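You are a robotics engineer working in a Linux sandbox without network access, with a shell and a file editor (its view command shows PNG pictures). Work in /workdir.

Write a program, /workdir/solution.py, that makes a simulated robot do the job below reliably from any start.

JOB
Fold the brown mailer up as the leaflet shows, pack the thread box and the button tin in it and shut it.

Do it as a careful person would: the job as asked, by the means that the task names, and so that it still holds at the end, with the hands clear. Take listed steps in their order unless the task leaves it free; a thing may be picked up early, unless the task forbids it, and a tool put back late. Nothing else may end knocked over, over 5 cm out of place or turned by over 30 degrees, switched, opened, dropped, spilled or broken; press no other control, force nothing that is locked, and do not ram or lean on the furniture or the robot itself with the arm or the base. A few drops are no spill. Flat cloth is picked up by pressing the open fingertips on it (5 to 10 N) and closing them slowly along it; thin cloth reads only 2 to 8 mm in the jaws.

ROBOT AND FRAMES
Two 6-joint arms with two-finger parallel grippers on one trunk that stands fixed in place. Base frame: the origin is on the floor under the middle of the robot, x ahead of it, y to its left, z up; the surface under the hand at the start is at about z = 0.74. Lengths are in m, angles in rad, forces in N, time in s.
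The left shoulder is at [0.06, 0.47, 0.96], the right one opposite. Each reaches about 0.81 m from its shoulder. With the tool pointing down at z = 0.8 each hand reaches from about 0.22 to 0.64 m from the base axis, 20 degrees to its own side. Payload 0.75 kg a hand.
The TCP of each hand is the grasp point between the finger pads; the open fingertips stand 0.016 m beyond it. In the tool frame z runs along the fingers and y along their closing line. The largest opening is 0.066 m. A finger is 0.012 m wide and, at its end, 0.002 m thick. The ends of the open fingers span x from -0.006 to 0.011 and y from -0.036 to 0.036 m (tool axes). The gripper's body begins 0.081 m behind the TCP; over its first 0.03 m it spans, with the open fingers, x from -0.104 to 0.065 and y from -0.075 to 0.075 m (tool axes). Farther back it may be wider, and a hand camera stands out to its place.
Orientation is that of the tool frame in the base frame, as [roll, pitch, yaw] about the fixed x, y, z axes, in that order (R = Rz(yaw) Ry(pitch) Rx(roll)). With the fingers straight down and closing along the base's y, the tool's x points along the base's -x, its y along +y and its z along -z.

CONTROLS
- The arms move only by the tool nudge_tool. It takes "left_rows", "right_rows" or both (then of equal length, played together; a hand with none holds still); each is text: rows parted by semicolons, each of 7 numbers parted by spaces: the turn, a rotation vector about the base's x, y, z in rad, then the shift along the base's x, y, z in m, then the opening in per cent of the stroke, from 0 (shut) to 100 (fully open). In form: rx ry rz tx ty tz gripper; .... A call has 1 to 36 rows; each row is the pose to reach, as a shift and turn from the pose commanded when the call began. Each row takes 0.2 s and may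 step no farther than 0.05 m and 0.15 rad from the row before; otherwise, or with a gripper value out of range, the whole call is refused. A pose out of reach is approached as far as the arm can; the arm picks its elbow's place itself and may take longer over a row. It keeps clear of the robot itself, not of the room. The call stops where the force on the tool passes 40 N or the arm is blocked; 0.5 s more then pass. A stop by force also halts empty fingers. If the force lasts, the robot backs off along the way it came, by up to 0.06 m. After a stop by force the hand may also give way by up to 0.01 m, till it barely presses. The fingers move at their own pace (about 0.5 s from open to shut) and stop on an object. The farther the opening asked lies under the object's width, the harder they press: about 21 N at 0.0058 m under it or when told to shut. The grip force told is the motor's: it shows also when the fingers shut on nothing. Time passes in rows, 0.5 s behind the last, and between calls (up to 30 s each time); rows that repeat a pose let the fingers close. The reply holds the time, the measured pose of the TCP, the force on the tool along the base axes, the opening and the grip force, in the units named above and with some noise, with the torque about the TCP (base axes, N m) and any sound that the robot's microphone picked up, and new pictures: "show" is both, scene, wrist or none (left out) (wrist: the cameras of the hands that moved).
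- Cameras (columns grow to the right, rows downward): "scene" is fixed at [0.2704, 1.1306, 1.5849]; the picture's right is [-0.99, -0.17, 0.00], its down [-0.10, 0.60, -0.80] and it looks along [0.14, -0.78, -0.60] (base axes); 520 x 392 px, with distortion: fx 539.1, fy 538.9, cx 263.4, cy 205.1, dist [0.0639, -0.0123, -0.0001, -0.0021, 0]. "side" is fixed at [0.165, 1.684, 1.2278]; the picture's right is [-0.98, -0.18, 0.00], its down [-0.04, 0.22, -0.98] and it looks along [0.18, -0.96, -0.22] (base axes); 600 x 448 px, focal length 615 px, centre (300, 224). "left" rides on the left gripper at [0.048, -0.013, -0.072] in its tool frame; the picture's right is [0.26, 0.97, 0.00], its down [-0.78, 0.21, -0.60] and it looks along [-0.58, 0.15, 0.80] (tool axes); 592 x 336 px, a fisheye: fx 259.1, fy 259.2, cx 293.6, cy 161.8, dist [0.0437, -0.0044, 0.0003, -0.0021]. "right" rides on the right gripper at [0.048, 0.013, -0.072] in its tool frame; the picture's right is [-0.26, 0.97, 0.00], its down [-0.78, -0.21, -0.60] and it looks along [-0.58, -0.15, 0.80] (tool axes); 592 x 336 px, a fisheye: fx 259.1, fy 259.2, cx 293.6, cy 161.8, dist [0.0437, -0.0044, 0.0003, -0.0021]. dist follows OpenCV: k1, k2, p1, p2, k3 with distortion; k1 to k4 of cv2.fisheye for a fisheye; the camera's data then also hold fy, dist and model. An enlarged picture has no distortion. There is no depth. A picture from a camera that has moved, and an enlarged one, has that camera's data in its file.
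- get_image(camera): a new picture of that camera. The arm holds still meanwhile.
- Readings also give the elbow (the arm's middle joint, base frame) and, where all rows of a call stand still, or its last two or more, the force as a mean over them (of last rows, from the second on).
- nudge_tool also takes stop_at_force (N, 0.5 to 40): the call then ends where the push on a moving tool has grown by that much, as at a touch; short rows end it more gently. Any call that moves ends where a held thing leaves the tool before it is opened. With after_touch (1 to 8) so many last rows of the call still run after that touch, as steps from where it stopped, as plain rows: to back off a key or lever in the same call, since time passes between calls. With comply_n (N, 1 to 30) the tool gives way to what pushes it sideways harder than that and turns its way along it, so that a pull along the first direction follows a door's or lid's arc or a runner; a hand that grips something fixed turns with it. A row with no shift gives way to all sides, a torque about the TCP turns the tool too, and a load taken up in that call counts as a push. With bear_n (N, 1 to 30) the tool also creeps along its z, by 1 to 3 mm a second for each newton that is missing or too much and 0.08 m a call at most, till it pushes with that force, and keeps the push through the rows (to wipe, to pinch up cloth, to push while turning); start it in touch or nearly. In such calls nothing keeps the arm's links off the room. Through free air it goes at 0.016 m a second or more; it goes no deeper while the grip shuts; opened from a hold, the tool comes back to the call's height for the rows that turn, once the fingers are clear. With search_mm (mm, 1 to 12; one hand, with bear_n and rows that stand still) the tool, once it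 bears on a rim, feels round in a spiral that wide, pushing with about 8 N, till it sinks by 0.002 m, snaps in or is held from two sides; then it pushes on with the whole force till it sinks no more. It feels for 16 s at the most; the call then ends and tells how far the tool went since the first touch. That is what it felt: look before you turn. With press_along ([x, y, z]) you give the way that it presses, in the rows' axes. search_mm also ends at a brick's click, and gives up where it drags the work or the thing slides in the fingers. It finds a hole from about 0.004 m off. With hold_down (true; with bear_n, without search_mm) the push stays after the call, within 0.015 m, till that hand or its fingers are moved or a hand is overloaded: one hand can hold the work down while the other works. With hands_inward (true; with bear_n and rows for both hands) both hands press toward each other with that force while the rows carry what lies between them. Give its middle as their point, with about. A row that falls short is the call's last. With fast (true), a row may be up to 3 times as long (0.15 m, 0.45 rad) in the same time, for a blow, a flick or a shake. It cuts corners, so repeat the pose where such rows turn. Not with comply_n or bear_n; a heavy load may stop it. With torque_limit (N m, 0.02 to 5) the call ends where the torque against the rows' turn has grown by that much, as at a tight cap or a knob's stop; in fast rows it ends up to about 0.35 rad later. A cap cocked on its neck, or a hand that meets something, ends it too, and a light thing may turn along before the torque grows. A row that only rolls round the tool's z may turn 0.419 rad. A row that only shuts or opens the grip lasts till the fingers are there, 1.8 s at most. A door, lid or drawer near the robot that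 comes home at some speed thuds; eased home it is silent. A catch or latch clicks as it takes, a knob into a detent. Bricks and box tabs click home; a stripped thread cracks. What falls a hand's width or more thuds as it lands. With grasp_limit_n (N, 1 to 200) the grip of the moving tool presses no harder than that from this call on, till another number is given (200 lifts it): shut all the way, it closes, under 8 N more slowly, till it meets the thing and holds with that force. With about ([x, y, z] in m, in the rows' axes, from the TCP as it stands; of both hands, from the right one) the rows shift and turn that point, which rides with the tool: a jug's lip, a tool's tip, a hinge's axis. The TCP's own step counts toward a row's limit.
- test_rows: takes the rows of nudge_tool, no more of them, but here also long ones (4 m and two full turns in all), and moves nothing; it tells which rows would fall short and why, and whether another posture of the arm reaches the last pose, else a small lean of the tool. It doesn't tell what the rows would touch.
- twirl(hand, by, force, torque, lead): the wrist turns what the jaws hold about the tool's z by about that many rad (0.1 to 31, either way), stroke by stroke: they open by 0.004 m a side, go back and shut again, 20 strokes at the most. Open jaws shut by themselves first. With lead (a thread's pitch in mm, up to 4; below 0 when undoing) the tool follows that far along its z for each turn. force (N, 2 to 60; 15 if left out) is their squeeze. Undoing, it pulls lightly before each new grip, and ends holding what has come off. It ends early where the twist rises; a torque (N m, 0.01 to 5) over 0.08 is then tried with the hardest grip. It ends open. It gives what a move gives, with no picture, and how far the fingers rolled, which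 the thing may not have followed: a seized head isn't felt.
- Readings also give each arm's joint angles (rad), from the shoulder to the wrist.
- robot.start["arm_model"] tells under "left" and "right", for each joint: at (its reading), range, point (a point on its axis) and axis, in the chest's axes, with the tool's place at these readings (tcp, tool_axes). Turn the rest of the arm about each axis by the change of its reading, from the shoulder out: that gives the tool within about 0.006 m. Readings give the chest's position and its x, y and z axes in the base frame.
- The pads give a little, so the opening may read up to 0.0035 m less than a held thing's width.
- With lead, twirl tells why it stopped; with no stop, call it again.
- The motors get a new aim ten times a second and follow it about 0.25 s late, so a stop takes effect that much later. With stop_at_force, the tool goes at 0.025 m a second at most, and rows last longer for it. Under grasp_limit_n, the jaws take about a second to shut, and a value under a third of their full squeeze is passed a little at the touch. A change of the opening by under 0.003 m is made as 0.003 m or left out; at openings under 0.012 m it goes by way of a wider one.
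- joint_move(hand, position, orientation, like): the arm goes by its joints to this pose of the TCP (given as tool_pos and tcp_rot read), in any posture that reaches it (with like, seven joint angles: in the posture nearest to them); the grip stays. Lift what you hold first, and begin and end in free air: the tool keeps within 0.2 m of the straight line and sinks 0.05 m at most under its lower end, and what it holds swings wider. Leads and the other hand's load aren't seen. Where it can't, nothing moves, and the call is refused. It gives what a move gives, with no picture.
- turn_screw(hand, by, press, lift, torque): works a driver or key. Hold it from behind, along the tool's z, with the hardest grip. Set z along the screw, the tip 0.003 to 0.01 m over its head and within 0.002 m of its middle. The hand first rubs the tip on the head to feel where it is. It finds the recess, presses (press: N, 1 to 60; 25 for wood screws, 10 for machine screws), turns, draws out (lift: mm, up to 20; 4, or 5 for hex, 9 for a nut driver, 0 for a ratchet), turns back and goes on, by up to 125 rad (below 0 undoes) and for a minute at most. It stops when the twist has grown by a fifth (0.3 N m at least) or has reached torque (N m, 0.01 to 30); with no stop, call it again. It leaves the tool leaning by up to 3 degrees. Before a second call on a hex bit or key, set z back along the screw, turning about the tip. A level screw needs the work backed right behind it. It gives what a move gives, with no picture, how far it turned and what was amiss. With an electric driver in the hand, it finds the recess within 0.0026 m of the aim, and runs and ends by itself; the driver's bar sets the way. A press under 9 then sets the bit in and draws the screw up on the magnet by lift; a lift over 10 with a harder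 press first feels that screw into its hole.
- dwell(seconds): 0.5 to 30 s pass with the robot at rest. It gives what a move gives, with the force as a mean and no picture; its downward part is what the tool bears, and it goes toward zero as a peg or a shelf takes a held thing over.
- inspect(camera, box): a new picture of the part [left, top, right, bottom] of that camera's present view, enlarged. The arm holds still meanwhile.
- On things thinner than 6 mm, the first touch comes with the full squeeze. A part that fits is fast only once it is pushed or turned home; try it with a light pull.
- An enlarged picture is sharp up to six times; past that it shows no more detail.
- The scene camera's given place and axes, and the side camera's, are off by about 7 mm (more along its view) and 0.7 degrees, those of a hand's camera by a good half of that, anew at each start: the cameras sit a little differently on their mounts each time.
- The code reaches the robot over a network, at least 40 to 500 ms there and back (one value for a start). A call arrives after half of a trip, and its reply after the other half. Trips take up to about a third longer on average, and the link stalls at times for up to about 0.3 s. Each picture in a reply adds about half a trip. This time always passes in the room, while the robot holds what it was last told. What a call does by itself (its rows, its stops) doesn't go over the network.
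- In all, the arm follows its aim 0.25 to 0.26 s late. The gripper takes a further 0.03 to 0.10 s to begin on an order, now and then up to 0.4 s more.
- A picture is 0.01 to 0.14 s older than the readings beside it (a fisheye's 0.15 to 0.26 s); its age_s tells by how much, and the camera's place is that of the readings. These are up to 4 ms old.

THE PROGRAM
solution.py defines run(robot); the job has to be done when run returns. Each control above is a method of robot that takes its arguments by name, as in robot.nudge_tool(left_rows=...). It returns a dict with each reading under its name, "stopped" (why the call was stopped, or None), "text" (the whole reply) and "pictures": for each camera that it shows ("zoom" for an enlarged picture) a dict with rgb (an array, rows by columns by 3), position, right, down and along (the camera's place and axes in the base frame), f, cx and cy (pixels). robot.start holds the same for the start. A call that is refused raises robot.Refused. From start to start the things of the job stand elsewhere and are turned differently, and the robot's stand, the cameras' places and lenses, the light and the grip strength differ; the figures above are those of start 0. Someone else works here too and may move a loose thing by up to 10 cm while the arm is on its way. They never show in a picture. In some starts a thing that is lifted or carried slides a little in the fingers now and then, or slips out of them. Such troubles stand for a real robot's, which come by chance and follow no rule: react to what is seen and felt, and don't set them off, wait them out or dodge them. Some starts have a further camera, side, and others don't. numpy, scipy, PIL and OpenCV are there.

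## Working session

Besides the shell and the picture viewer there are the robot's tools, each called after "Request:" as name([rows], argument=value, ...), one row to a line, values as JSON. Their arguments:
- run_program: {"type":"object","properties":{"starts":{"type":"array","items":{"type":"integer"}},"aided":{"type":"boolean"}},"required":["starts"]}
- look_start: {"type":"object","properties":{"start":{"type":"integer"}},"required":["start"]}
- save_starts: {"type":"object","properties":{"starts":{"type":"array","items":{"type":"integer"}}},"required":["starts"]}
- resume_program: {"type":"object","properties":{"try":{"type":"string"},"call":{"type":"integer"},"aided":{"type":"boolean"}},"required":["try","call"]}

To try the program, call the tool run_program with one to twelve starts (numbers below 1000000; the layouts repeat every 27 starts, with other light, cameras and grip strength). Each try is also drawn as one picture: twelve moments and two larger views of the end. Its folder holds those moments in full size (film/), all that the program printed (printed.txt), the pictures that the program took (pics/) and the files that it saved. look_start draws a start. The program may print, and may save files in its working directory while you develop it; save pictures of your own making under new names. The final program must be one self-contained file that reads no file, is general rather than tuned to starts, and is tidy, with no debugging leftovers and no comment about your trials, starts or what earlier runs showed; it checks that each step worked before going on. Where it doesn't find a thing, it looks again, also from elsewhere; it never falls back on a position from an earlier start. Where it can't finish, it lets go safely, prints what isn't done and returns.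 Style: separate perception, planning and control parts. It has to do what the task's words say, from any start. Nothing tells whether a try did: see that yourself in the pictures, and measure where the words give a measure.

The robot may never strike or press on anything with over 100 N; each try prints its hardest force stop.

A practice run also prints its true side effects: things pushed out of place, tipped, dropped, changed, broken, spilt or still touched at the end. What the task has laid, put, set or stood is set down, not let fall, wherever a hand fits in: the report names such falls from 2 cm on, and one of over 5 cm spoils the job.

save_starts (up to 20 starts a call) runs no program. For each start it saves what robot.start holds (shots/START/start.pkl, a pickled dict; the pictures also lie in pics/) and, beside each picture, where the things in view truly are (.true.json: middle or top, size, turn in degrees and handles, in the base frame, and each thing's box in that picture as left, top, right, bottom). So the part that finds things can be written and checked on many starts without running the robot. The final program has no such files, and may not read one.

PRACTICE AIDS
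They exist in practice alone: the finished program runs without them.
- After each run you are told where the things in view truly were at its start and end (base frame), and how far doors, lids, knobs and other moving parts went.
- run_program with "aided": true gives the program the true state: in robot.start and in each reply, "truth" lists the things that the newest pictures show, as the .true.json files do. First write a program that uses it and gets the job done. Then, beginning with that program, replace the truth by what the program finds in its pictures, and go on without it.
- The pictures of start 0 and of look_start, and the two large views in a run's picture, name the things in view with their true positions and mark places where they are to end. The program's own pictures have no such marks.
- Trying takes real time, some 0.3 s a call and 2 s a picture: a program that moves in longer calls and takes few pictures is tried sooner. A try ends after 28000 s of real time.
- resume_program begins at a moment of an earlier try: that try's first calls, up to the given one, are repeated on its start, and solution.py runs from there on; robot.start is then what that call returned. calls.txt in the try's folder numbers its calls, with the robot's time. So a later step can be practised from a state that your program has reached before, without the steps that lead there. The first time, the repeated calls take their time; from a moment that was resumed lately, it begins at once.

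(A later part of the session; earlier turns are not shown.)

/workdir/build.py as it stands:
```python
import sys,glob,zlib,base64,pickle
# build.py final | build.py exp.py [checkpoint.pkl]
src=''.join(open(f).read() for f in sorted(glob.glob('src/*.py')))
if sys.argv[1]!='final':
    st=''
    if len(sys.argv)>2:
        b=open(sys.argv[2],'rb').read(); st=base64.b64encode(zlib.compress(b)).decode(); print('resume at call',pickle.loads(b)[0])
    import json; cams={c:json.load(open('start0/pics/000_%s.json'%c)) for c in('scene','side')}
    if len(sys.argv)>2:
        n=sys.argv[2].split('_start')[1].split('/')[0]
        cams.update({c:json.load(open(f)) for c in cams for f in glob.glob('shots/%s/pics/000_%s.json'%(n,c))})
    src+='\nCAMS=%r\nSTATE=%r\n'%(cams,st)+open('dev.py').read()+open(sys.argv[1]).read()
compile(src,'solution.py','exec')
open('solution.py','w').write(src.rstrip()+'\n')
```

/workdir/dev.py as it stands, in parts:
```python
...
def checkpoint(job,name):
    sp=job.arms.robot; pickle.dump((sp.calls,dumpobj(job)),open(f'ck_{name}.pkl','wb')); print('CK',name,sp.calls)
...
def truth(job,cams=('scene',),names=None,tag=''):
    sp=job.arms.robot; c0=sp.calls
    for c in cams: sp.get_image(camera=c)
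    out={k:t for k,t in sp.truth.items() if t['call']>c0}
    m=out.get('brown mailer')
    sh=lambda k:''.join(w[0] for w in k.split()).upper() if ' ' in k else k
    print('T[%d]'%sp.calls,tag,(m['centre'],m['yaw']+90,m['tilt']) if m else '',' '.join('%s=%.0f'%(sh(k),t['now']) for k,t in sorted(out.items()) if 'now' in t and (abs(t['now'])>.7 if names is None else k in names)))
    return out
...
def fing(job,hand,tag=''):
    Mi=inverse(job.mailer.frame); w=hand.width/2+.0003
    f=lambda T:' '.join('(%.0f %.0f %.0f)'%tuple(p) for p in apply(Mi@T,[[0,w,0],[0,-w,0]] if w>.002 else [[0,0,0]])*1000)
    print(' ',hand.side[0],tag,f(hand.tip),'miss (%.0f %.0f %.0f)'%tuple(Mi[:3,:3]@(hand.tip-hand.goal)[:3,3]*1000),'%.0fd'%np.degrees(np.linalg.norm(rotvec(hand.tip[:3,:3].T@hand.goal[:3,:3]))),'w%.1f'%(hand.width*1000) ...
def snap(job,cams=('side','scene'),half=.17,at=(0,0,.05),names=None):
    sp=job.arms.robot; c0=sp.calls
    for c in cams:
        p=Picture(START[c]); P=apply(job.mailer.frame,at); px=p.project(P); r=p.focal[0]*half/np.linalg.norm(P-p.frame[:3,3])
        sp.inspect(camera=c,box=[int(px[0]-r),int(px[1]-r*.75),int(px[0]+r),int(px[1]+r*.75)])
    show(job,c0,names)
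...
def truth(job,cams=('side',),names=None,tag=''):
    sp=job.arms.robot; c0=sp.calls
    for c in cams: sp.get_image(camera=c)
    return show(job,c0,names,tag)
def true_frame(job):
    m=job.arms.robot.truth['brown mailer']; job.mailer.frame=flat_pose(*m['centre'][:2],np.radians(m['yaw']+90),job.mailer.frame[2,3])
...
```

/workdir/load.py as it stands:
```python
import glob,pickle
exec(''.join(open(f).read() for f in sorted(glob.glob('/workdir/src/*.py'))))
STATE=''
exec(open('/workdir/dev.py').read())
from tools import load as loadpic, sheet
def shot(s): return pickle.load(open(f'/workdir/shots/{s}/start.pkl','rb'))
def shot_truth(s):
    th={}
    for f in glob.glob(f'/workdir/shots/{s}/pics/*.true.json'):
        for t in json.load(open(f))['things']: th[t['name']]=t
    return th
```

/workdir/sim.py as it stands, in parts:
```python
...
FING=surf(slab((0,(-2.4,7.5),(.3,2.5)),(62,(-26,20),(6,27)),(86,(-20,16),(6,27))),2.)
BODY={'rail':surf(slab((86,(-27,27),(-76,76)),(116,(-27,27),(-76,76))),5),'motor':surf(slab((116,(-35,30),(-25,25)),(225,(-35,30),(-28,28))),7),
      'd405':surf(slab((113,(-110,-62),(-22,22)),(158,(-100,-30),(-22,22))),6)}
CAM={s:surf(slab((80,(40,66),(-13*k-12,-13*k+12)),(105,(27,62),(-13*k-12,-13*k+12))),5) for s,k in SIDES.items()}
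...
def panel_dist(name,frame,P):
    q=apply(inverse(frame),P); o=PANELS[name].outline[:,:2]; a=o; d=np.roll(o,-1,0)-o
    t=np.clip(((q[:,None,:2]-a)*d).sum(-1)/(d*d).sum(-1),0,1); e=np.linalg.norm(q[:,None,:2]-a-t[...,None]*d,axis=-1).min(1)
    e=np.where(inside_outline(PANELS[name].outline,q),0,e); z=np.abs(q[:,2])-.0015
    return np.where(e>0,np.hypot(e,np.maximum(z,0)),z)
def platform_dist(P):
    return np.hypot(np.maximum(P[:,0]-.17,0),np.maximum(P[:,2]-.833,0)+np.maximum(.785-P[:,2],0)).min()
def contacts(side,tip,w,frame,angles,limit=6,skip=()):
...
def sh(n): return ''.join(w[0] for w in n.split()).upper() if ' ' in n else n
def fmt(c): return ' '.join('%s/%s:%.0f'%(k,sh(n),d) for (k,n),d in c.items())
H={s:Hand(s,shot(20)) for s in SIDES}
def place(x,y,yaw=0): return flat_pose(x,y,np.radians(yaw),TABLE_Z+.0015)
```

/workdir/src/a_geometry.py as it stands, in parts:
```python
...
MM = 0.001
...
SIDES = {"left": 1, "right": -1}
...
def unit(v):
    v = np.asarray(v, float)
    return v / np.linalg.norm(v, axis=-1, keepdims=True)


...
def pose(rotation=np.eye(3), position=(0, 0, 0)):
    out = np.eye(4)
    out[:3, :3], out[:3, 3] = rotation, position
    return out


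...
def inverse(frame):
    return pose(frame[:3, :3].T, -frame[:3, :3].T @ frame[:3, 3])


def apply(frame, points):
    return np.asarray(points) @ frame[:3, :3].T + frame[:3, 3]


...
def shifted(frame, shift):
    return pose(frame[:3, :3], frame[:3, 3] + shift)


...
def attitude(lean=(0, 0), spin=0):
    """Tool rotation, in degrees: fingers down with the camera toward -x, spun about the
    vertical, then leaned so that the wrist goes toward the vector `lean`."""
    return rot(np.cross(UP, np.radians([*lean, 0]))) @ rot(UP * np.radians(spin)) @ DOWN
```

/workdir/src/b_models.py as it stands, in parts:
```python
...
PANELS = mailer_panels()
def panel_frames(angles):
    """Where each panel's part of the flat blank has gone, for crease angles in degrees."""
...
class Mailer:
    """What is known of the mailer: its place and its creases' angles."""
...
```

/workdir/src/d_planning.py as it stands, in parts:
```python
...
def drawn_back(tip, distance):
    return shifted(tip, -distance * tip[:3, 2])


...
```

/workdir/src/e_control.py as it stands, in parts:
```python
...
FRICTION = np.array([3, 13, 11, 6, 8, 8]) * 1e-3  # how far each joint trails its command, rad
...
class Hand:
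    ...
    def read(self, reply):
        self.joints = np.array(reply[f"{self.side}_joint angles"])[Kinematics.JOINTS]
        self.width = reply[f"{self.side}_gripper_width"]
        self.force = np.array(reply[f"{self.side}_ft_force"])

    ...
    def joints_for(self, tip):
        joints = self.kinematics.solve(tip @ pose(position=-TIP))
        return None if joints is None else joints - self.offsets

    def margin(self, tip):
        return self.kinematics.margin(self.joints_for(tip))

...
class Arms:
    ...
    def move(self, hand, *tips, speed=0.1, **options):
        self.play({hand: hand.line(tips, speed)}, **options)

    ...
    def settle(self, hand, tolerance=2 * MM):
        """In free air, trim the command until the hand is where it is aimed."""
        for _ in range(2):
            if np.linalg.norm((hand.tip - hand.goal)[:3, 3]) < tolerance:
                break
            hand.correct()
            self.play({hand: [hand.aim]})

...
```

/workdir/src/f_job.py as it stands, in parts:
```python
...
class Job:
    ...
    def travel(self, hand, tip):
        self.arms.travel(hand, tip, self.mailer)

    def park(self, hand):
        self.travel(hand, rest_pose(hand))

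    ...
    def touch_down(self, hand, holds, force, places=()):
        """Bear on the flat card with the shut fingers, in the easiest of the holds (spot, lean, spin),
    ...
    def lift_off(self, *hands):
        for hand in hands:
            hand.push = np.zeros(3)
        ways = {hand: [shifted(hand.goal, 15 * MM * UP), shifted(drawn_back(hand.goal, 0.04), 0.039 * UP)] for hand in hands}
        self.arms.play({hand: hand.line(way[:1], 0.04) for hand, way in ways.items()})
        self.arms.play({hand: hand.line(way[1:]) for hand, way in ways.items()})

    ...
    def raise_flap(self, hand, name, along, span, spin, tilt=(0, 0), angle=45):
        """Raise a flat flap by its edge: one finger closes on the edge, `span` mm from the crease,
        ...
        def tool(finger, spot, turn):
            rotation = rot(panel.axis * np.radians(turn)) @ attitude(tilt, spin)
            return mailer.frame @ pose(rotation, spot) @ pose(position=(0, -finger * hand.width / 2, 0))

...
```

```bash
cd /workdir; cat lay.py; python lay.py | head -40
```

```text
from load import *
def tray_of(s):
    th=shot_truth(s); a,b=th['thread box'],th['button tin']
    c=(np.array(a['centre'][:2])+b['centre'][:2])/2; return c,np.radians(a['yaw']+4)
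def tray_dist(s,P,tr=None):
    c,y=tr or tray_of(s); q=np.abs((P[...,:2]-c)@rot(UP*y)[:2,:2])-[.065,.095]
    return np.linalg.norm(np.maximum(q,0),axis=-1)+np.minimum(q.max(-1),0)
if __name__=='__main__':
  for s in range(27):
    th=shot_truth(s); m=th['brown mailer']; tr=tray_of(s); edge=m['centre'][0]-.10
    x=max(.35,edge+.13); out=[]
    for yaw in (-30,-20,-10,0,10,20):
        for y in np.arange(.3,-.1,-.005):
            if tray_dist(s,apply(flat_pose(x,y,np.radians(yaw),0),BORDER),tr).min()<.012: break
        out.append(int(y*1000+5))
    box=np.array([[u,v,0] for u in np.linspace(-.055,.055,9) for v in (-.09,-.06,0)])
    for y in np.arange(.3,-.15,-.005):
            if tray_dist(s,apply(flat_pose(x,y,0,0),box),tr).min()<.012: break
    print(s,'x %.3f'%x,out,'box',int(y*1000))
0 x 0.384 [114, 104, 134, 154, 154, 154] box 29
1 x 0.350 [169, 189, 199, 209, 204, 209] box 84
2 x 0.398 [-50, -30, -5, -10, -5, -20] box -135
3 x 0.403 [99, 94, 64, 49, 74, 94] box -65
4 x 0.350 [104, 114, 114, 109, 114, 109] box -15
5 x 0.350 [29, 19, 29, 29, 29, 29] box -90
6 x 0.350 [-30, -5, 14, 14, 14, 4] box -115
7 x 0.358 [174, 134, 134, 184, 194, 194] box 74
8 x 0.434 [159, 129, 189, 184, 189, 184] box 59
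9 x 0.350 [4, -20, -45, 19, 14, 19] box -105
10 x 0.350 [154, 129, 179, 174, 179, 174] box 49
11 x 0.372 [69, 49, 44, 24, 39, 39] box -95
12 x 0.431 [59, 69, 79, 84, 79, 84] box -40
13 x 0.379 [109, 119, 164, 164, 164, 159] box 34
14 x 0.350 [79, 124, 144, 139, 144, 109] box 14
15 x 0.405 [34, 74, 79, 79, 84, 69] box -45
16 x 0.379 [119, 149, 169, 179, 174, 179] box 54
17 x 0.386 [9, -10, -25, -10, 0, 0] box -130
18 x 0.402 [4, 34, 29, 34, 34, 24] box -95
19 x 0.350 [4, -35, -55, -25, 0, -5] box -140
20 x 0.365 [89, 49, 64, 79, 84, 84] box -40
21 x 0.384 [124, 99, 119, 124, 119, 124] box 0
22 x 0.350 [24, 9, 0, 4, 9, 4] box -115
23 x 0.350 [174, 189, 199, 204, 199, 204] box 74
24 x 0.383 [174, 159, 149, 159, 164, 159] box 39
25 x 0.350 [124, 124, 124, 129, 124, 114] box 4
26 x 0.423 [29, 59, 54, 59, 44, 19] box -65
```

```bash
cd /workdir; cat > e1.py <<'E'
from sim import *
import sys,itertools
def ear_frame(name,angles,a): return panel_frames({**angles,name:a})[name]
FP=np.vstack([FING[::3],FING[::3]*[1,-1,1]])*MM
BP={s:np.vstack([CAM[s][::3]]+[v[::3] for v in BODY.values()])*MM for s in SIDES}
def contact(name,ang,a,r,z,R):
    e=1 if 'back' in name else -1; s=1 if 'left' in name else -1
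    F=ear_frame(name,ang,a)
    for off in range(30,0,-2):
        p=apply(F,np.array([e*(51.5+z),s*(84.8+r),-off])*MM)
        P=FP@R.T+p; d=panel_dist(name,F,P)
        if d.min()<.001: break
    c=apply(inverse(F),P[d.argmin()])/MM
    return p,abs(c[1])-84.8,off
ang={'front':82,'back':83,'left wing':20}
which=sys.argv[1]; side=sys.argv[2]; s=SIDES[side]; h=H[side]; name=side+' '+which+' ear'
if which=='front': ang[side+' back ear']=90
res=[]
z=float(sys.argv[3])
for lu,lv in itertools.product(range(-30,21,6),range(0,50,6)):
  for sp in range(-210,121,30):
    R=attitude((lu,s*lv),s*sp)
    # quick reach test
    e=1 if which=='back' else -1
    mg=min(h.margin(place(.355,yc)@pose(R,np.array([e*u,s*v,z])*MM)) for yc in(.14,.21) for u,v in((68,125),(15,85),(40,50)))
    if mg<.1: continue
    cl=99; rr=99; who=''
    for a in (160,0,130,45,90):
        p,r,off=contact(name,ang,a,35,z,R); A={**ang,name:a}; F=panel_frames(A); rr=min(rr,r)
        if a==0: p=p+np.array([e*.008,0,0])
        for n in PANELS:
            if ('left' in n and s<0) or ('right' in n and s>0): continue
            P=BP[side]@R.T+p
            if n!=name: P=np.vstack([P,FP@R.T+p])
            d=panel_dist(n,F[n],P).min()*1000
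            if d<cl: cl,who=d,(a,sh(n))
        d=((BP[side]@R.T+p)[:,2].min())*1000
        if d<cl: cl,who=d,(a,'table')
        d=platform_dist(BP[side]@R.T+p+[.355,0,.7415])*1000-5
        if d<cl: cl,who=d,(a,'plat')
        if cl<0: break
    if cl>=0: res.append((cl,lu,lv,sp,mg,rr,who))
for r in sorted(res,reverse=True)[:22]: print('cl %.0f lean (%d,%d) spin %d margin %.2f r %.0f %s'%r)
E
(time python e1.py back right 22) > a1.txt 2>&1 & (python e1.py back left 22) > a2.txt; wait; cat a1.txt a2.txt
```

```text
cl 6 lean (-12,48) spin 0 margin 0.14 r 31 (0, 'RW')
cl 4 lean (-12,48) spin -180 margin 0.11 r 31 (160, 'RW')

real	0m2.490s
user	0m2.362s
sys	0m0.103s
cl 7 lean (-24,48) spin -150 margin 0.59 r 30 (0, 'table')
cl 6 lean (-18,48) spin -180 margin 0.62 r 33 (160, 'LW')
cl 5 lean (-12,48) spin -180 margin 0.61 r 31 (160, 'LW')
cl 5 lean (-18,48) spin 0 margin 0.62 r 31 (160, 'LW')
cl 4 lean (-24,42) spin 30 margin 0.51 r 31 (0, 'LW')
cl 4 lean (-24,48) spin -180 margin 0.59 r 31 (0, 'table')
cl 4 lean (-24,42) spin -150 margin 0.52 r 31 (0, 'LW')
cl 3 lean (-18,42) spin -150 margin 0.47 r 31 (160, 'LW')
cl 2 lean (-18,36) spin -150 margin 0.33 r 31 (45, 'LW')
cl 2 lean (-24,48) spin 30 margin 0.60 r 30 (160, 'LW')
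cl 2 lean (-30,30) spin -210 margin 0.15 r 33 (0, 'LW')
cl 1 lean (-18,48) spin -30 margin 0.62 r 33 (160, 'LW')
cl 1 lean (-30,48) spin 30 margin 0.53 r 30 (0, 'LI')
cl 0 lean (-30,36) spin -210 margin 0.31 r 33 (160, 'LW')
cl 0 lean (-24,48) spin 0 margin 0.60 r 31 (130, 'LFE')
cl 0 lean (-18,42) spin 0 margin 0.47 r 31 (0, 'LW')
cl 0 lean (-24,36) spin 0 margin 0.36 r 32 (0, 'LW')
cl 0 lean (-24,42) spin 120 margin 0.52 r 33 (160, 'LW')
```

```bash
cd /workdir; sed -i 's/range(-30,21,6),range(0,50,6)/range(-30,31,6),range(0,50,6)/' e1.py; (python e1.py front right 28 | head -12) > a1.txt 2>&1 & (python e1.py front left 28 | head -12) > a2.txt; wait; cat a1.txt a2.txt
```

```text
cl 6 lean (0,30) spin -120 margin 0.12 r 22 (160, 'front')
cl 6 lean (-12,24) spin -30 margin 0.12 r 19 (160, 'front')
cl 6 lean (-6,30) spin -30 margin 0.17 r 22 (160, 'front')
cl 5 lean (0,36) spin -120 margin 0.19 r 21 (160, 'front')
cl 5 lean (-6,30) spin -120 margin 0.17 r 16 (160, 'front')
cl 5 lean (-6,36) spin -30 margin 0.16 r 21 (160, 'front')
cl 5 lean (12,48) spin -210 margin 0.15 r 26 (130, 'RW')
cl 5 lean (-12,24) spin 0 margin 0.13 r 27 (160, 'front')
cl 5 lean (-12,24) spin -120 margin 0.12 r 16 (160, 'front')
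cl 5 lean (0,30) spin 60 margin 0.13 r 19 (90, 'RW')
cl 5 lean (-12,24) spin 60 margin 0.14 r 13 (160, 'front')
cl 5 lean (-6,30) spin 60 margin 0.18 r 17 (160, 'front')
cl 9 lean (18,48) spin -180 margin 0.59 r 31 (160, 'front')
cl 8 lean (-6,0) spin -180 margin 0.33 r 23 (160, 'front')
cl 8 lean (0,6) spin -150 margin 0.39 r 26 (160, 'front')
cl 8 lean (-18,0) spin 0 margin 0.18 r 19 (160, 'front')
cl 7 lean (-12,0) spin -90 margin 0.24 r 20 (160, 'front')
cl 7 lean (-6,6) spin -180 margin 0.25 r 23 (160, 'front')
cl 7 lean (-12,0) spin -180 margin 0.23 r 20 (160, 'front')
cl 7 lean (-12,0) spin -30 margin 0.24 r 25 (160, 'front')
cl 7 lean (6,0) spin -150 margin 0.57 r 27 (160, 'front')
cl 7 lean (12,42) spin -180 margin 0.56 r 31 (160, 'front')
cl 7 lean (-6,6) spin -150 margin 0.25 r 22 (160, 'front')
cl 7 lean (6,6) spin -150 margin 0.52 r 28 (160, 'front')
```

```bash
cd /workdir
cp exp.py exp_back.py
cat >> src/f_job.py <<'E'

    def fold_ear(self, hand, end):
        """Push an ear round with the shut fingers, far past the right angle at which it is to rest."""
        arms, mailer, side = self.arms, self.mailer, SIDES[hand.side]
        name, sense = f"{hand.side} {end} ear", 1 if end == "back" else -1
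        lean, spin = EAR_ATTITUDES[name]

        def beside(angle, radius=35, gap=3):
            ear = panel_frames({**mailer.angles, name: angle})[name]
            return mailer.tool(apply(ear, np.array([sense * 73.5, side * (84.8 + radius), -gap]) * MM) / MM, lean, spin)

        hand.grip = 0.0
        self.travel(hand, beside(0, 75, 25))
        arms.move(hand, beside(0, 40, 22))
        arms.settle(hand)
        arms.move(hand, *map(beside, range(0, 91, 30)), speed=0.06)
        fing(self, hand, 90); snap(self, ('side',))
        arms.move(hand, *map(beside, (120, 145, 172)), speed=0.06)
        fing(self, hand, 172); snap(self)
        arms.robot.dwell(seconds=2)
        arms.move(hand, beside(145), beside(115), beside(85), beside(75, 38, 10))
        arms.move(hand, drawn_back(hand.goal, 0.06))
        mailer.angles[name] = 90
E
cat >> src/d_planning.py <<'E'


EAR_ATTITUDES = {"left back ear": ((-18, 47), -180), "right back ear": ((-12, -47), 0),
                 "left front ear": ((15, 45), -180), "right front ear": ((12, -47), 210)}
E
cat > exp.py <<'E'
def experiment(job):
    A=job.arms; L,R=A.left,A.right; M=job.mailer
    truth(job); true_frame(job)
    job.fold_ear(L,'back'); truth(job); true_frame(job)
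    job.fold_ear(L,'front'); snap(job); true_frame(job)
    checkpoint(job,'lears')
E
python build.py exp.py runs/041_start20/ck_back.pkl
```

```text
resume at call 154
```

Request:
resume_program(try="041_start20", call=154, aided=true)

```text
start 20: the program ran to its end; ended at 342 s after 29 calls; force stops 0; side effects: parcel right side is still touched; picture: runs/042_start20/film.png
truly, at the start (base frame, m): brown mailer middle [0.335, 0.095, 0.741], turned -80.0 degrees; thread box middle [0.421, -0.202, 0.753], turned 24.0 degrees; brown mailer inside top [0.339, 0.095, 0.743], turned -80.0 degrees; button tin middle [0.461, -0.277, 0.752], turned 38.0 degrees; brown mailer back wall middle [0.415, 0.109, 0.741], turned to -0.0 degrees (shut 90.0, open 0.0); brown mailer front wall middle [0.256, 0.08, 0.741], turned to -0.0 degrees (shut 90.0, open 0.0); brown mailer left outer wall middle [0.314, 0.211, 0.741], turned to -0.0 degrees (shut 90.0, open 0.0); brown mailer right outer wall middle [0.356, -0.022, 0.741], turned to -0.0 degrees (shut 90.0, open 0.0); brown mailer left back ear middle [0.394, 0.214, 0.741], turned to 0.0 degrees (shut 90.0, open 0.0); brown mailer left front ear middle [0.238, 0.186, 0.741], turned to -0.0 degrees (shut 90.0, open 0.0); brown mailer right back ear middle [0.432, 0.003, 0.741], turned to 0.0 degrees (shut 90.0, open 0.0); brown mailer right front ear middle [0.276, -0.025, 0.741], turned to -0.0 degrees (shut 90.0, open 0.0); brown mailer left wall top middle [0.308, 0.243, 0.741], turned to -0.0 degrees (shut 90.0, open 0.0); brown mailer right wall top middle [0.362, -0.054, 0.741], turned to -0.0 degrees (shut 90.0, open 0.0); brown mailer lid middle [0.493, 0.123, 0.741], turned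 to -0.0 degrees (shut 90.0, open 0.0); brown mailer left inner wall middle [0.303, 0.275, 0.741], turned to -0.0 degrees (shut 90.0, open 0.0)
truly, at the end (base frame, m): brown mailer middle [0.352, 0.152, 0.742], turned -89.0 degrees; thread box middle [0.421, -0.202, 0.753], turned 24.0 degrees; brown mailer inside top [0.356, 0.152, 0.743], turned -89.0 degrees; button tin middle [0.461, -0.277, 0.752], turned 38.0 degrees; brown mailer right outer wall middle [0.354, 0.034, 0.741], turned to -0.0 degrees (shut 90.0, open 0.0); brown mailer right wall top middle [0.354, 0.001, 0.741], turned to 0.5 degrees (shut 90.0, open 0.0); brown mailer right front ear middle [0.292, 0.044, 0.767], turned to -0.7 degrees (shut 90.0, open 0.0); brown mailer right inner wall middle [0.355, -0.031, 0.742], turned to 0.1 degrees (shut 90.0, open 0.0); brown mailer right back ear middle [0.417, 0.046, 0.767], turned to -0.9 degrees (shut 90.0, open 0.0); brown mailer left wall top middle [0.35, 0.303, 0.742], turned to 0.1 degrees (shut 90.0, open 0.0); brown mailer left inner wall middle [0.35, 0.335, 0.742], turned to -0.0 degrees (shut 90.0, open 0.0); brown mailer left outer wall middle [0.351, 0.27, 0.742], turned to -0.0 degrees (shut 90.0, open 0.0); brown mailer left front ear middle [0.31, 0.234, 0.776], turned to 96.2 degrees (shut 90.0, open 0.0); brown mailer left back ear middle [0.393, 0.236, 0.776], turned to 95.4 degrees (shut 90.0, open 0.0); brown mailer left lid wing middle [0.438, 0.251, 0.845], turned to 20.4 degrees (shut 90.0, open 0.0); brown mailer front wall middle [0.29, 0.151, 0.769], turned to 67.9 degrees (shut 90.0, open 0.0)
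truly, parts that move: brown mailer back wall turns from 90 (shut) to 0 (open) degrees: -0 at the start, -0 to 141.6 on the way, 66.5 at the end; brown mailer front wall turns from 90 (shut) to 0 (open) degrees: -0 at the start, -0 to 84.4 on the way, 67.9 at the end; brown mailer left outer wall turns from 90 (shut) to 0 (open) degrees: -0 at the start, -0 to 0.1 on the way, -0 at the end; brown mailer right outer wall turns from 90 (shut) to 0 (open) degrees: -0 at the start, -0 to 2.8 on the way, -0 at the end; brown mailer left back ear turns from 90 (shut) to 0 (open) degrees: 0 at the start, -11.3 to 165.6 on the way, 95.4 at the end; brown mailer left front ear turns from 90 (shut) to 0 (open) degrees: -0 at the start, -0.8 to 166.7 on the way, 96.2 at the end; brown mailer right back ear turns from 90 (shut) to 0 (open) degrees: 0 at the start, -11.3 to 1.4 on the way, -0.9 at the end; brown mailer right front ear turns from 90 (shut) to 0 (open) degrees: -0 at the start, -0.8 to -0 on the way, -0.7 at the end
T[155]  (352 153 742 y1 t0) BW=83 FW=82 LLW=20
  l 90 (20 91 26) miss (0 4 -1) 1d w0.0 F(5 0 -8) T[162]  (352 152 743 y1 t1) BW=82 LBE=79 LLW=20
  l 172 (46 52 19) miss (-2 1 -4) 1d w0.0 F(-6 2 5) T[165]  (352 152 741 y1 t0) BW=66 LBE=165 LLW=20
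T[169]  (352 152 742 y1 t0) FW=82 LBE=95 LLW=20
  l 90 (-20 91 24) miss (0 3 -3) 1d w0.0 F(-5 3 6) T[175]  (352 152 742 y1 t0) FW=84 LBE=95 LFE=82 LLW=20
  l 172 (-46 55 22) miss (1 4 -1) 0d w0.0 F(7 -1 -6) T[178]  (352 152 742 y1 t0) BW=66 FW=68 LBE=95 LFE=166
T[183]  (352 152 742 y1 t0) FW=68 LBE=95 LFE=96 LLW=20
CK lears 183
CK end 183
```

```bash
cd /workdir
cat > exp.py <<'E'
def experiment(job):
    A=job.arms; L,R=A.left,A.right; M=job.mailer
    truth(job); true_frame(job); M.angles.update(front=68,back=66)
    W=lambda a,off: M.tool(apply(panel_frames({'front':a})['front'],np.array([-97,45,off])*MM)/MM,(0,10),-90)
    job.travel(L,shifted(W(55,-12),[0,0,.05])); A.move(L,W(55,-12)); A.settle(L)
    for a in (88,100):
        A.move(L,W(a,-6),speed=.04); truth(job,tag='in %d'%a); A.move(L,W(55,-12)); truth(job,tag='free')
    A.move(L,shifted(W(55,-12),[0,0,.05]),shifted(W(100,12),[0,0,.05]),W(100,12))
    for a in (72,60,48):
        A.move(L,W(a,6),speed=.04); truth(job,tag='out %d'%a); A.move(L,W(100,12)); truth(job,tag='free')
    A.move(L,shifted(W(100,12),[0,0,.05]),shifted(W(30,-12),[0,0,.07]),W(30,-12))
    A.move(L,W(60,-6),W(100,-6),speed=.04); truth(job,tag='in'); A.move(L,W(55,-12),W(30,-12)); truth(job,tag='free')
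E
python build.py exp.py runs/042_start20/ck_lears.pkl
```

```text
resume at call 183
```

Request:
resume_program(try="042_start20", call=183, aided=true)

```text
start 20: the program ran to its end; ended at 392 s after 32 calls; force stops 0; side effects: parcel right side is still touched; picture: runs/043_start20/film.png
truly, at the start (base frame, m): brown mailer middle [0.335, 0.095, 0.741], turned -80.0 degrees; thread box middle [0.421, -0.202, 0.753], turned 24.0 degrees; brown mailer inside top [0.339, 0.095, 0.743], turned -80.0 degrees; button tin middle [0.461, -0.277, 0.752], turned 38.0 degrees; brown mailer back wall middle [0.415, 0.109, 0.741], turned to -0.0 degrees (shut 90.0, open 0.0); brown mailer front wall middle [0.256, 0.08, 0.741], turned to -0.0 degrees (shut 90.0, open 0.0); brown mailer left outer wall middle [0.314, 0.211, 0.741], turned to -0.0 degrees (shut 90.0, open 0.0); brown mailer right outer wall middle [0.356, -0.022, 0.741], turned to -0.0 degrees (shut 90.0, open 0.0); brown mailer left back ear middle [0.394, 0.214, 0.741], turned to 0.0 degrees (shut 90.0, open 0.0); brown mailer left front ear middle [0.238, 0.186, 0.741], turned to -0.0 degrees (shut 90.0, open 0.0); brown mailer right back ear middle [0.432, 0.003, 0.741], turned to 0.0 degrees (shut 90.0, open 0.0); brown mailer right front ear middle [0.276, -0.025, 0.741], turned to -0.0 degrees (shut 90.0, open 0.0); brown mailer left wall top middle [0.308, 0.243, 0.741], turned to -0.0 degrees (shut 90.0, open 0.0); brown mailer right wall top middle [0.362, -0.054, 0.741], turned to -0.0 degrees (shut 90.0, open 0.0); brown mailer lid middle [0.493, 0.123, 0.741], turned to -0.0 degrees (shut 90.0, open 0.0); brown mailer left inner wall middle [0.303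, 0.275, 0.741], turned to -0.0 degrees (shut 90.0, open 0.0)
truly, at the end (base frame, m): brown mailer middle [0.355, 0.152, 0.742], turned -90.0 degrees; thread box middle [0.421, -0.202, 0.753], turned 24.0 degrees; brown mailer inside top [0.359, 0.152, 0.743], turned -90.0 degrees; button tin middle [0.461, -0.277, 0.752], turned 38.0 degrees; brown mailer right outer wall middle [0.354, 0.034, 0.741], turned to -0.0 degrees (shut 90.0, open 0.0); brown mailer right wall top middle [0.354, 0.001, 0.741], turned to 0.5 degrees (shut 90.0, open 0.0); brown mailer right front ear middle [0.299, 0.044, 0.769], turned to -0.7 degrees (shut 90.0, open 0.0); brown mailer right inner wall middle [0.354, -0.031, 0.742], turned to 0.1 degrees (shut 90.0, open 0.0); brown mailer front wall middle [0.299, 0.152, 0.77], turned to 82.3 degrees (shut 90.0, open 0.0); brown mailer right back ear middle [0.417, 0.044, 0.767], turned to -0.8 degrees (shut 90.0, open 0.0); brown mailer left front ear middle [0.322, 0.234, 0.772], turned to 96.2 degrees (shut 90.0, open 0.0); brown mailer left outer wall middle [0.355, 0.27, 0.742], turned to -0.0 degrees (shut 90.0, open 0.0); brown mailer right lid wing middle [0.448, 0.053, 0.842], turned to 0.5 degrees (shut 90.0, open 0.0); brown mailer back wall middle [0.418, 0.152, 0.769], turned to 66.5 degrees (shut 90.0, open 0.0); brown mailer left wall top middle [0.355, 0.303, 0.742], turned to 0.1 degrees (shut 90.0, open 0.0); brown mailer left back ear middle [0.397, 0.234, 0.776], turned to 95.4 degrees (shut 90.0, open 0.0)
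truly, parts that move: brown mailer back wall turns from 90 (shut) to 0 (open) degrees: -0 at the start, -0 to 82.6 on the way, 66.5 at the end; brown mailer front wall turns from 90 (shut) to 0 (open) degrees: -0 at the start, -0 to 92.8 on the way, 82.3 at the end; brown mailer left outer wall turns from 90 (shut) to 0 (open) degrees: -0 at the start, -0 to -0 on the way, -0 at the end; brown mailer right outer wall turns from 90 (shut) to 0 (open) degrees: -0 at the start, -0 to 1 on the way, -0 at the end; brown mailer left back ear turns from 90 (shut) to 0 (open) degrees: 0 at the start, -0.9 to 165.6 on the way, 95.4 at the end; brown mailer left front ear turns from 90 (shut) to 0 (open) degrees: -0 at the start, -0.7 to 166.7 on the way, 96.2 at the end; brown mailer right back ear turns from 90 (shut) to 0 (open) degrees: 0 at the start, -0.9 to 0 on the way, -0.8 at the end; brown mailer right front ear turns from 90 (shut) to 0 (open) degrees: -0 at the start, -0.7 to -0 on the way, -0.7 at the end
T[184]  (352 152 742 y1 t0) FW=68 LBE=95 LFE=96 LLW=20
T[191] in 88 (352 152 742 y1 t0) BW=66 FW=89 LBE=95 LFE=96
T[193] free (352 152 742 y1 t0) BW=66 FW=82 LBE=95 LFE=96
T[195] in 100 (354 152 743 y0 t1) BW=66 FW=93 LBE=95 LFE=96
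T[197] free (354 152 741 y0 t0) BW=66 FW=82 LBE=95 LFE=96
T[200] out 72 (354 152 742 y0 t0) BW=66 FW=72 LBE=95 LFE=96
T[202] free (354 152 742 y0 t0) BW=66 FW=72 LBE=95 LFE=96
T[204] out 60 (354 152 742 y0 t0) BW=66 FW=62 LBE=95 LFE=96
T[206] free (354 152 742 y0 t0) BW=66 FW=66 LBE=95 LFE=96
T[208] out 48 (354 152 741 y0 t0) BW=66 FW=51 LBE=95 LFE=96
T[210] free (354 152 742 y0 t0) BW=66 FW=66 LBE=95 LFE=96
T[213] in (354 152 742 y0 t0) BW=66 FW=93 LBE=95 LFE=96
T[215] free (355 152 742 y0 t0) BW=66 FW=82 LBE=95 LFE=96
CK end 215
```

```bash
cd /workdir
cat > exp.py <<'E'
def experiment(job):
    A=job.arms; L,R=A.left,A.right; M=job.mailer
    truth(job); true_frame(job); M.angles.update(front=68,back=66)
    job.lift_off(R); job.park(R)
    job.touch_down(L,[((-10,30),(0,5),-180)],12); truth(job); true_frame(job)
    job.fold_ear(R,'back'); truth(job); true_frame(job)
    job.fold_ear(R,'front'); snap(job); true_frame(job)
    job.park(R); job.lift_off(L); A.move(L,shifted(L.goal,[0,0,.03])); truth(job); true_frame(job)
    checkpoint(job,'ears')
    print(job.raise_flap(L,'right inner',-20,57,-180,(0,0),27)); snap(job)
    checkpoint(job,'rcomp')
E
python build.py exp.py runs/042_start20/ck_lears.pkl
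```

```text
resume at call 183
```

Request:
resume_program(try="042_start20", call=183, aided=true)

```text
start 20: the program ran to its end; ended at 427 s after 42 calls; force stops 0; side effects: none; picture: runs/044_start20/film.png
truly, at the start (base frame, m): brown mailer middle [0.335, 0.095, 0.741], turned -80.0 degrees; thread box middle [0.421, -0.202, 0.753], turned 24.0 degrees; brown mailer inside top [0.339, 0.095, 0.743], turned -80.0 degrees; button tin middle [0.461, -0.277, 0.752], turned 38.0 degrees; brown mailer back wall middle [0.415, 0.109, 0.741], turned to -0.0 degrees (shut 90.0, open 0.0); brown mailer front wall middle [0.256, 0.08, 0.741], turned to -0.0 degrees (shut 90.0, open 0.0); brown mailer left outer wall middle [0.314, 0.211, 0.741], turned to -0.0 degrees (shut 90.0, open 0.0); brown mailer right outer wall middle [0.356, -0.022, 0.741], turned to -0.0 degrees (shut 90.0, open 0.0); brown mailer left back ear middle [0.394, 0.214, 0.741], turned to 0.0 degrees (shut 90.0, open 0.0); brown mailer left front ear middle [0.238, 0.186, 0.741], turned to -0.0 degrees (shut 90.0, open 0.0); brown mailer right back ear middle [0.432, 0.003, 0.741], turned to 0.0 degrees (shut 90.0, open 0.0); brown mailer right front ear middle [0.276, -0.025, 0.741], turned to -0.0 degrees (shut 90.0, open 0.0); brown mailer left wall top middle [0.308, 0.243, 0.741], turned to -0.0 degrees (shut 90.0, open 0.0); brown mailer right wall top middle [0.362, -0.054, 0.741], turned to -0.0 degrees (shut 90.0, open 0.0); brown mailer lid middle [0.493, 0.123, 0.741], turned to -0.0 degrees (shut 90.0, open 0.0); brown mailer left inner wall middle [0.303, 0.275, 0.741], turned to -0.0 degrees (shut 90.0, open 0.0)
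truly, at the end (base frame, m): brown mailer middle [0.351, 0.153, 0.741], turned -89.0 degrees; thread box middle [0.421, -0.202, 0.753], turned 24.0 degrees; brown mailer inside top [0.355, 0.153, 0.743], turned -89.0 degrees; button tin middle [0.461, -0.277, 0.752], turned 38.0 degrees; brown mailer left front ear middle [0.308, 0.234, 0.776], turned to 96.2 degrees (shut 90.0, open 0.0); brown mailer lid middle [0.444, 0.154, 0.842], turned to 1.0 degrees (shut 90.0, open 0.0); brown mailer left lid wing middle [0.436, 0.251, 0.845], turned to 20.4 degrees (shut 90.0, open 0.0); brown mailer left back ear middle [0.391, 0.236, 0.776], turned to 95.4 degrees (shut 90.0, open 0.0); brown mailer front wall middle [0.288, 0.152, 0.768], turned to 66.5 degrees (shut 90.0, open 0.0); brown mailer back wall middle [0.414, 0.153, 0.769], turned to 67.2 degrees (shut 90.0, open 0.0); brown mailer tuck flap middle [0.472, 0.154, 0.912], turned to 0.1 degrees (shut 90.0, open 0.0); brown mailer left outer wall middle [0.349, 0.271, 0.742], turned to 0.0 degrees (shut 90.0, open 0.0); brown mailer right front ear middle [0.309, 0.071, 0.776], turned to 99.7 degrees (shut 90.0, open 0.0); brown mailer right back ear middle [0.394, 0.072, 0.776], turned to 99.5 degrees (shut 90.0, open 0.0); brown mailer left wall top middle [0.349, 0.303, 0.742], turned to 0.1 degrees (shut 90.0, open 0.0); brown mailer right lid wing middle [0.445, 0.055, 0.842], turned to 0.5 degrees (shut 90.0, open 0.0)
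truly, parts that move: brown mailer back wall turns from 90 (shut) to 0 (open) degrees: -0 at the start, -0 to 72.3 on the way, 67.2 at the end; brown mailer front wall turns from 90 (shut) to 0 (open) degrees: -0 at the start, -0 to 83.6 on the way, 66.5 at the end; brown mailer left outer wall turns from 90 (shut) to 0 (open) degrees: -0 at the start, -0 to -0 on the way, 0 at the end; brown mailer right outer wall turns from 90 (shut) to 0 (open) degrees: -0 at the start, -0 to -0 on the way, 0 at the end; brown mailer left back ear turns from 90 (shut) to 0 (open) degrees: 0 at the start, 0 to 95.4 on the way, 95.4 at the end; brown mailer left front ear turns from 90 (shut) to 0 (open) degrees: -0 at the start, -0 to 96.2 on the way, 96.2 at the end; brown mailer right back ear turns from 90 (shut) to 0 (open) degrees: 0 at the start, -3.7 to 172 on the way, 99.5 at the end; brown mailer right front ear turns from 90 (shut) to 0 (open) degrees: -0 at the start, -0.7 to 172 on the way, 99.7 at the end
T[184]  (352 152 742 y1 t0) FW=68 LBE=95 LFE=96 LLW=20
T[195]  (351 151 741 y1 t0) BW=67 FW=68 LBE=95 LFE=96 LLW=20
  r 90 (31 -90 34) miss (2 -2 -0) 1d w0.0 F(-4 -7 5) T[201]  (351 152 741 y1 t0) BW=72 FW=68 LBE=95 LFE=96 RBE=89
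  r 172 (50 -48 24) miss (-4 2 1) 1d w0.0 F(-8 -7 5) T[204]  (351 152 741 y1 t0) BW=68 FW=68 LBE=95 LFE=96 RBE=172
T[208]  (351 152 741 y1 t0) BW=67 FW=68 LBE=95 LFE=96 RBE=100
  r 90 (-27 -91 31) miss (0 -3 -2) 0d w0.0 F(-6 -9 4) T[212]  (351 152 741 y1 t0) BW=67 FW=82 LBE=95 LFE=96 RBE=100 RFE=91
  r 172 (-48 -54 21) miss (5 -4 -3) 1d w0.0 F(3 1 4) T[215]  (351 152 741 y1 t0) BW=67 FW=68 LBE=95 LFE=96 RBE=100 RFE=172
T[220]  (351 152 741 y1 t0) BW=67 FW=66 LBE=95 LFE=96 RBE=100 RFE=100
T[225]  (351 153 741 y1 t0) BW=67 FW=66 LBE=95 LFE=96 LLW=20 RBE=100 RFE=100
CK ears 225
FAILURE the left hand cannot reach [ 0.3 -0.1  0.8]
CK end 225
```

```bash
cd /workdir; cat > e2.py <<'E'
from sim import *
ang={'front':66,'back':66,'left wing':20,**{s+' '+e+' ear':95 for s in SIDES for e in('front','back')}}
for yc in (.14,.18,.22):
  M=Mailer(place(.355,yc))
  for side,sp in (('left',-180),('left',0),('right',180),('right',0)):
    out=[]
    for le in (-4,27):
        near=int(np.sign(attitude(spin=sp)[:,1]@[0,-1,0]))
        T=M.tool((-25,-152,2),(0,le),sp,-near*33); q=H[side].joints_for(T)
        out.append('%.2f %s %s'%(H[side].margin(T),None if q is None else np.degrees(q).round(0),fmt(contacts(side,T,66 if le<0 else 60,M.frame,{**ang,'right inner':max(le,0)},10,skip=('right inner','right top','right outer')))))
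    print(yc,side,sp,' | '.join(out))
E
python e2.py
```

```text
0.14 left -180 0.04 [  63.   68.   34.   -2.   82. -117.]  | 0.45 [  57.   44.   83.   27.   33. -143.] rail/RFE:3
0.14 left 0 0.02 [63. 69. 32. -2. 83. 63.]  | 0.44 [57. 45. 82. 27. 33. 36.] rail/RFE:3 d405/RW:9
0.14 right 180 0.46 [  57.   43.   83.    3.   50. -125.]  | 0.05 [  63.   67.   37.  -12.  101. -117.] rail/RFE:3
0.14 right 0 0.46 [56. 44. 83.  3. 50. 55.]  | 0.03 [ 63.  68.  34. -12. 102.  63.] rail/RFE:3 d405/RW:9
0.18 left -180 0.24 [  61.   56.   57.   -2.   70. -118.]  | 0.40 [  54.   40.   93.   33.   29. -152.] rail/RFE:3
0.18 left 0 0.23 [61. 57. 56. -2. 71. 62.]  | 0.44 [54. 40. 92. 33. 30. 28.] rail/RFE:3 d405/RW:9
0.18 right 180 0.36 [  59.   49.   72.    2.   56. -122.]  | -1.00 None rail/RFE:3
0.18 right 0 0.36 [59. 50. 71.  3. 56. 57.]  | -1.00 None rail/RFE:3 d405/RW:9
0.22 left -180 0.36 [  59.   49.   72.   -2.   63. -120.]  | 0.24 [  51.   35.  102.   39.   27. -161.] rail/RFE:3
0.22 left 0 0.36 [59. 50. 71. -2. 63. 60.]  | 0.40 [ 51.  36. 101.  39.  27.  19.] rail/RFE:3 d405/RW:9
0.22 right 180 0.24 [  61.   56.   57.    2.   63. -120.]  | -1.00 None rail/RFE:3
0.22 right 0 0.23 [61. 57. 56.  2. 64. 60.]  | -1.00 None rail/RFE:3 d405/RW:9
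```

```bash
cd /workdir
python - <<'E'
s=open('src/f_job.py').read()
s+='''
    def raise_side(self, hand):
        """Slip one open finger under the inner wall's raised edge and swing the side upright."""
        arms, mailer, side = self.arms, self.mailer, SIDES[hand.side]

        def finger(radius, angle, drop=0):
            spot = (-10, side * (88.2 + radius * np.cos(np.radians(angle))), radius * np.sin(np.radians(angle)) - drop)
            return mailer.tool(spot, (0, 48 * side), -180 * side, -33.3 * side)

        hand.grip = 100.0
        self.travel(hand, finger(145, 14))
        arms.move(hand, finger(133, 2), speed=0.06)
        arms.settle(hand)
        arms.move(hand, finger(131, 0, 1), finger(116, 0, 1), speed=0.03)
        fing(self, hand, 'in'); snap(self, ('scene',))
        arms.move(hand, finger(112, 6), finger(105, 15), finger(98, 30), finger(95, 50), speed=0.06)
        fing(self, hand, 50); snap(self, ('scene',))
        arms.move(hand, finger(92, 75), finger(88, 95), finger(86, 108), speed=0.08)
        fing(self, hand, 'up'); snap(self)
        arms.robot.dwell(seconds=3)
        arms.move(hand, finger(92, 80), finger(110, 55), finger(150, 40))
'''
open('src/f_job.py','w').write(s)
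E
cat > exp.py <<'E'
def experiment(job):
    A=job.arms; L,R=A.left,A.right; M=job.mailer
    truth(job); true_frame(job)
    hold=[((-10,20),(0,5),-180)]
    job.touch_down(L,hold,10); d=np.array([.355,.215,M.frame[2,3]])-M.frame[:3,3]
    L.push+=4.5*unit(d); A.move(L,shifted(L.goal,d),speed=.05); M.frame=shifted(M.frame,d); job.lift_off(L); truth(job); true_frame(job)
    checkpoint(job,'p1')
    print(job.raise_flap(L,'right inner',-25,57,-180,(0,0),27)); snap(job); true_frame(job); M.angles['right inner']=12
    checkpoint(job,'rcomp')
    job.touch_down(L,[((-10,35),(0,8),-180)],12); truth(job); true_frame(job)
    job.raise_side(R); snap(job)
    checkpoint(job,'rup')
E
python build.py exp.py runs/044_start20/ck_ears.pkl
```

```text
resume at call 225
```

Request:
resume_program(try="044_start20", call=225, aided=true)

```text
start 20: the program ran to its end; ended at 495 s after 40 calls; force stops 0; side effects: parcel is still touched; parcel right inner is still touched; picture: runs/045_start20/film.png
truly, at the start (base frame, m): brown mailer middle [0.335, 0.095, 0.741], turned -80.0 degrees; thread box middle [0.421, -0.202, 0.753], turned 24.0 degrees; brown mailer inside top [0.339, 0.095, 0.743], turned -80.0 degrees; button tin middle [0.461, -0.277, 0.752], turned 38.0 degrees; brown mailer back wall middle [0.415, 0.109, 0.741], turned to -0.0 degrees (shut 90.0, open 0.0); brown mailer front wall middle [0.256, 0.08, 0.741], turned to -0.0 degrees (shut 90.0, open 0.0); brown mailer left outer wall middle [0.314, 0.211, 0.741], turned to -0.0 degrees (shut 90.0, open 0.0); brown mailer right outer wall middle [0.356, -0.022, 0.741], turned to -0.0 degrees (shut 90.0, open 0.0); brown mailer left back ear middle [0.394, 0.214,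 0.741], turned to 0.0 degrees (shut 90.0, open 0.0); brown mailer left front ear middle [0.238, 0.186, 0.741], turned to -0.0 degrees (shut 90.0, open 0.0); brown mailer right back ear middle [0.432, 0.003, 0.741], turned to 0.0 degrees (shut 90.0, open 0.0); brown mailer right front ear middle [0.276, -0.025, 0.741], turned to -0.0 degrees (shut 90.0, open 0.0); brown mailer left wall top middle [0.308, 0.243, 0.741], turned to -0.0 degrees (shut 90.0, open 0.0); brown mailer right wall top middle [0.362, -0.054, 0.741], turned to -0.0 degrees (shut 90.0, open 0.0); brown mailer lid middle [0.493, 0.123, 0.741], turned to -0.0 degrees (shut 90.0, open 0.0); brown mailer left inner wall middle [0.303, 0.275, 0.741], turned to -0.0 degrees (shut 90.0, open 0.0)
truly, at the end (base frame, m): brown mailer middle [0.363, 0.226, 0.741], turned -94.0 degrees; thread box middle [0.421, -0.202, 0.753], turned 24.0 degrees; brown mailer inside top [0.367, 0.226, 0.743], turned -94.0 degrees; button tin middle [0.461, -0.277, 0.752], turned 38.0 degrees; brown mailer right inner wall middle [0.35, 0.044, 0.747], turned to 5.4 degrees (shut 90.0, open 0.0); brown mailer left front ear middle [0.327, 0.311, 0.776], turned to 96.0 degrees (shut 90.0, open 0.0); brown mailer right wall top middle [0.352, 0.075, 0.743], turned to 0.4 degrees (shut 90.0, open 0.0); brown mailer front wall middle [0.3, 0.23, 0.768], turned to 66.8 degrees (shut 90.0, open 0.0); brown mailer left back ear middle [0.409, 0.306, 0.776], turned to 95.3 degrees (shut 90.0, open 0.0); brown mailer left outer wall middle [0.371, 0.344, 0.742], turned to 0.0 degrees (shut 90.0, open 0.0); brown mailer right outer wall middle [0.354, 0.108, 0.742], turned to 1.4 degrees (shut 90.0, open 0.0); brown mailer back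 wall middle [0.424, 0.222, 0.769], turned to 69.7 degrees (shut 90.0, open 0.0); brown mailer left wall top middle [0.373, 0.376, 0.742], turned to 0.1 degrees (shut 90.0, open 0.0); brown mailer right front ear middle [0.315, 0.148, 0.776], turned to 99.5 degrees (shut 90.0, open 0.0); brown mailer right back ear middle [0.397, 0.142, 0.776], turned to 99.3 degrees (shut 90.0, open 0.0); brown mailer lid middle [0.452, 0.22, 0.844], turned to -0.1 degrees (shut 90.0, open 0.0)
truly, parts that move: brown mailer back wall turns from 90 (shut) to 0 (open) degrees: -0 at the start, -0 to 72.3 on the way, 69.7 at the end; brown mailer front wall turns from 90 (shut) to 0 (open) degrees: -0 at the start, -0 to 83.6 on the way, 66.8 at the end; brown mailer left outer wall turns from 90 (shut) to 0 (open) degrees: -0 at the start, -0 to -0 on the way, 0 at the end; brown mailer right outer wall turns from 90 (shut) to 0 (open) degrees: -0 at the start, -0.1 to 1.4 on the way, 1.4 at the end; brown mailer left back ear turns from 90 (shut) to 0 (open) degrees: 0 at the start, 0 to 95.4 on the way, 95.3 at the end; brown mailer left front ear turns from 90 (shut) to 0 (open) degrees: -0 at the start, -0 to 96.2 on the way, 96 at the end; brown mailer right back ear turns from 90 (shut) to 0 (open) degrees: 0 at the start, -3.7 to 172 on the way, 99.3 at the end; brown mailer right front ear turns from 90 (shut) to 0 (open) degrees: -0 at the start, -0.7 to 172 on the way, 99.5 at the end
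T[226]  (351 153 741 y1 t0) BW=67 FW=66 LBE=95 LFE=96 LLW=20 RBE=100 RFE=100
T[235]  (356 218 741 y-1 t0) BW=70 FW=67 LBE=95 LFE=96 LLW=20 RBE=99 RFE=100
CK p1 235
  l closed (-26 -212 -2) (-27 -149 1) miss (-1 5 -5) 1d w62.7 F(6 -11 12)   l up (-28 -201 28) (-26 -146 2) miss (-2 7 -1) 2d w59.5 F(3 -7 9) T[247]  (363 224 742 y-4 t0) BW=70 FW=67 LBE=95 LFE=96 RBE=99 RFE=100 RIW=19 RWT=10
True
T[251]  (363 225 742 y-4 t0) BW=70 FW=67 LBE=95 LFE=96 RBE=99 RFE=100 RIW=4
CK rcomp 251
T[258]  (363 225 741 y-4 t0) BW=70 FW=67 LBE=95 LFE=96 LLW=20 RBE=99 RFE=100
  r in (-7 -204 -0) (-7 -160 49) miss (3 -0 1) 0d w66.0 F(-4 -9 5) T[265]  (363 226 741 y-4 t0) BW=70 FW=67 LBE=95 LFE=96 RBE=99 RFE=100 RIW=5
FAILURE the right hand cannot reach [0.3 0.1 0.8]
CK end 265
```

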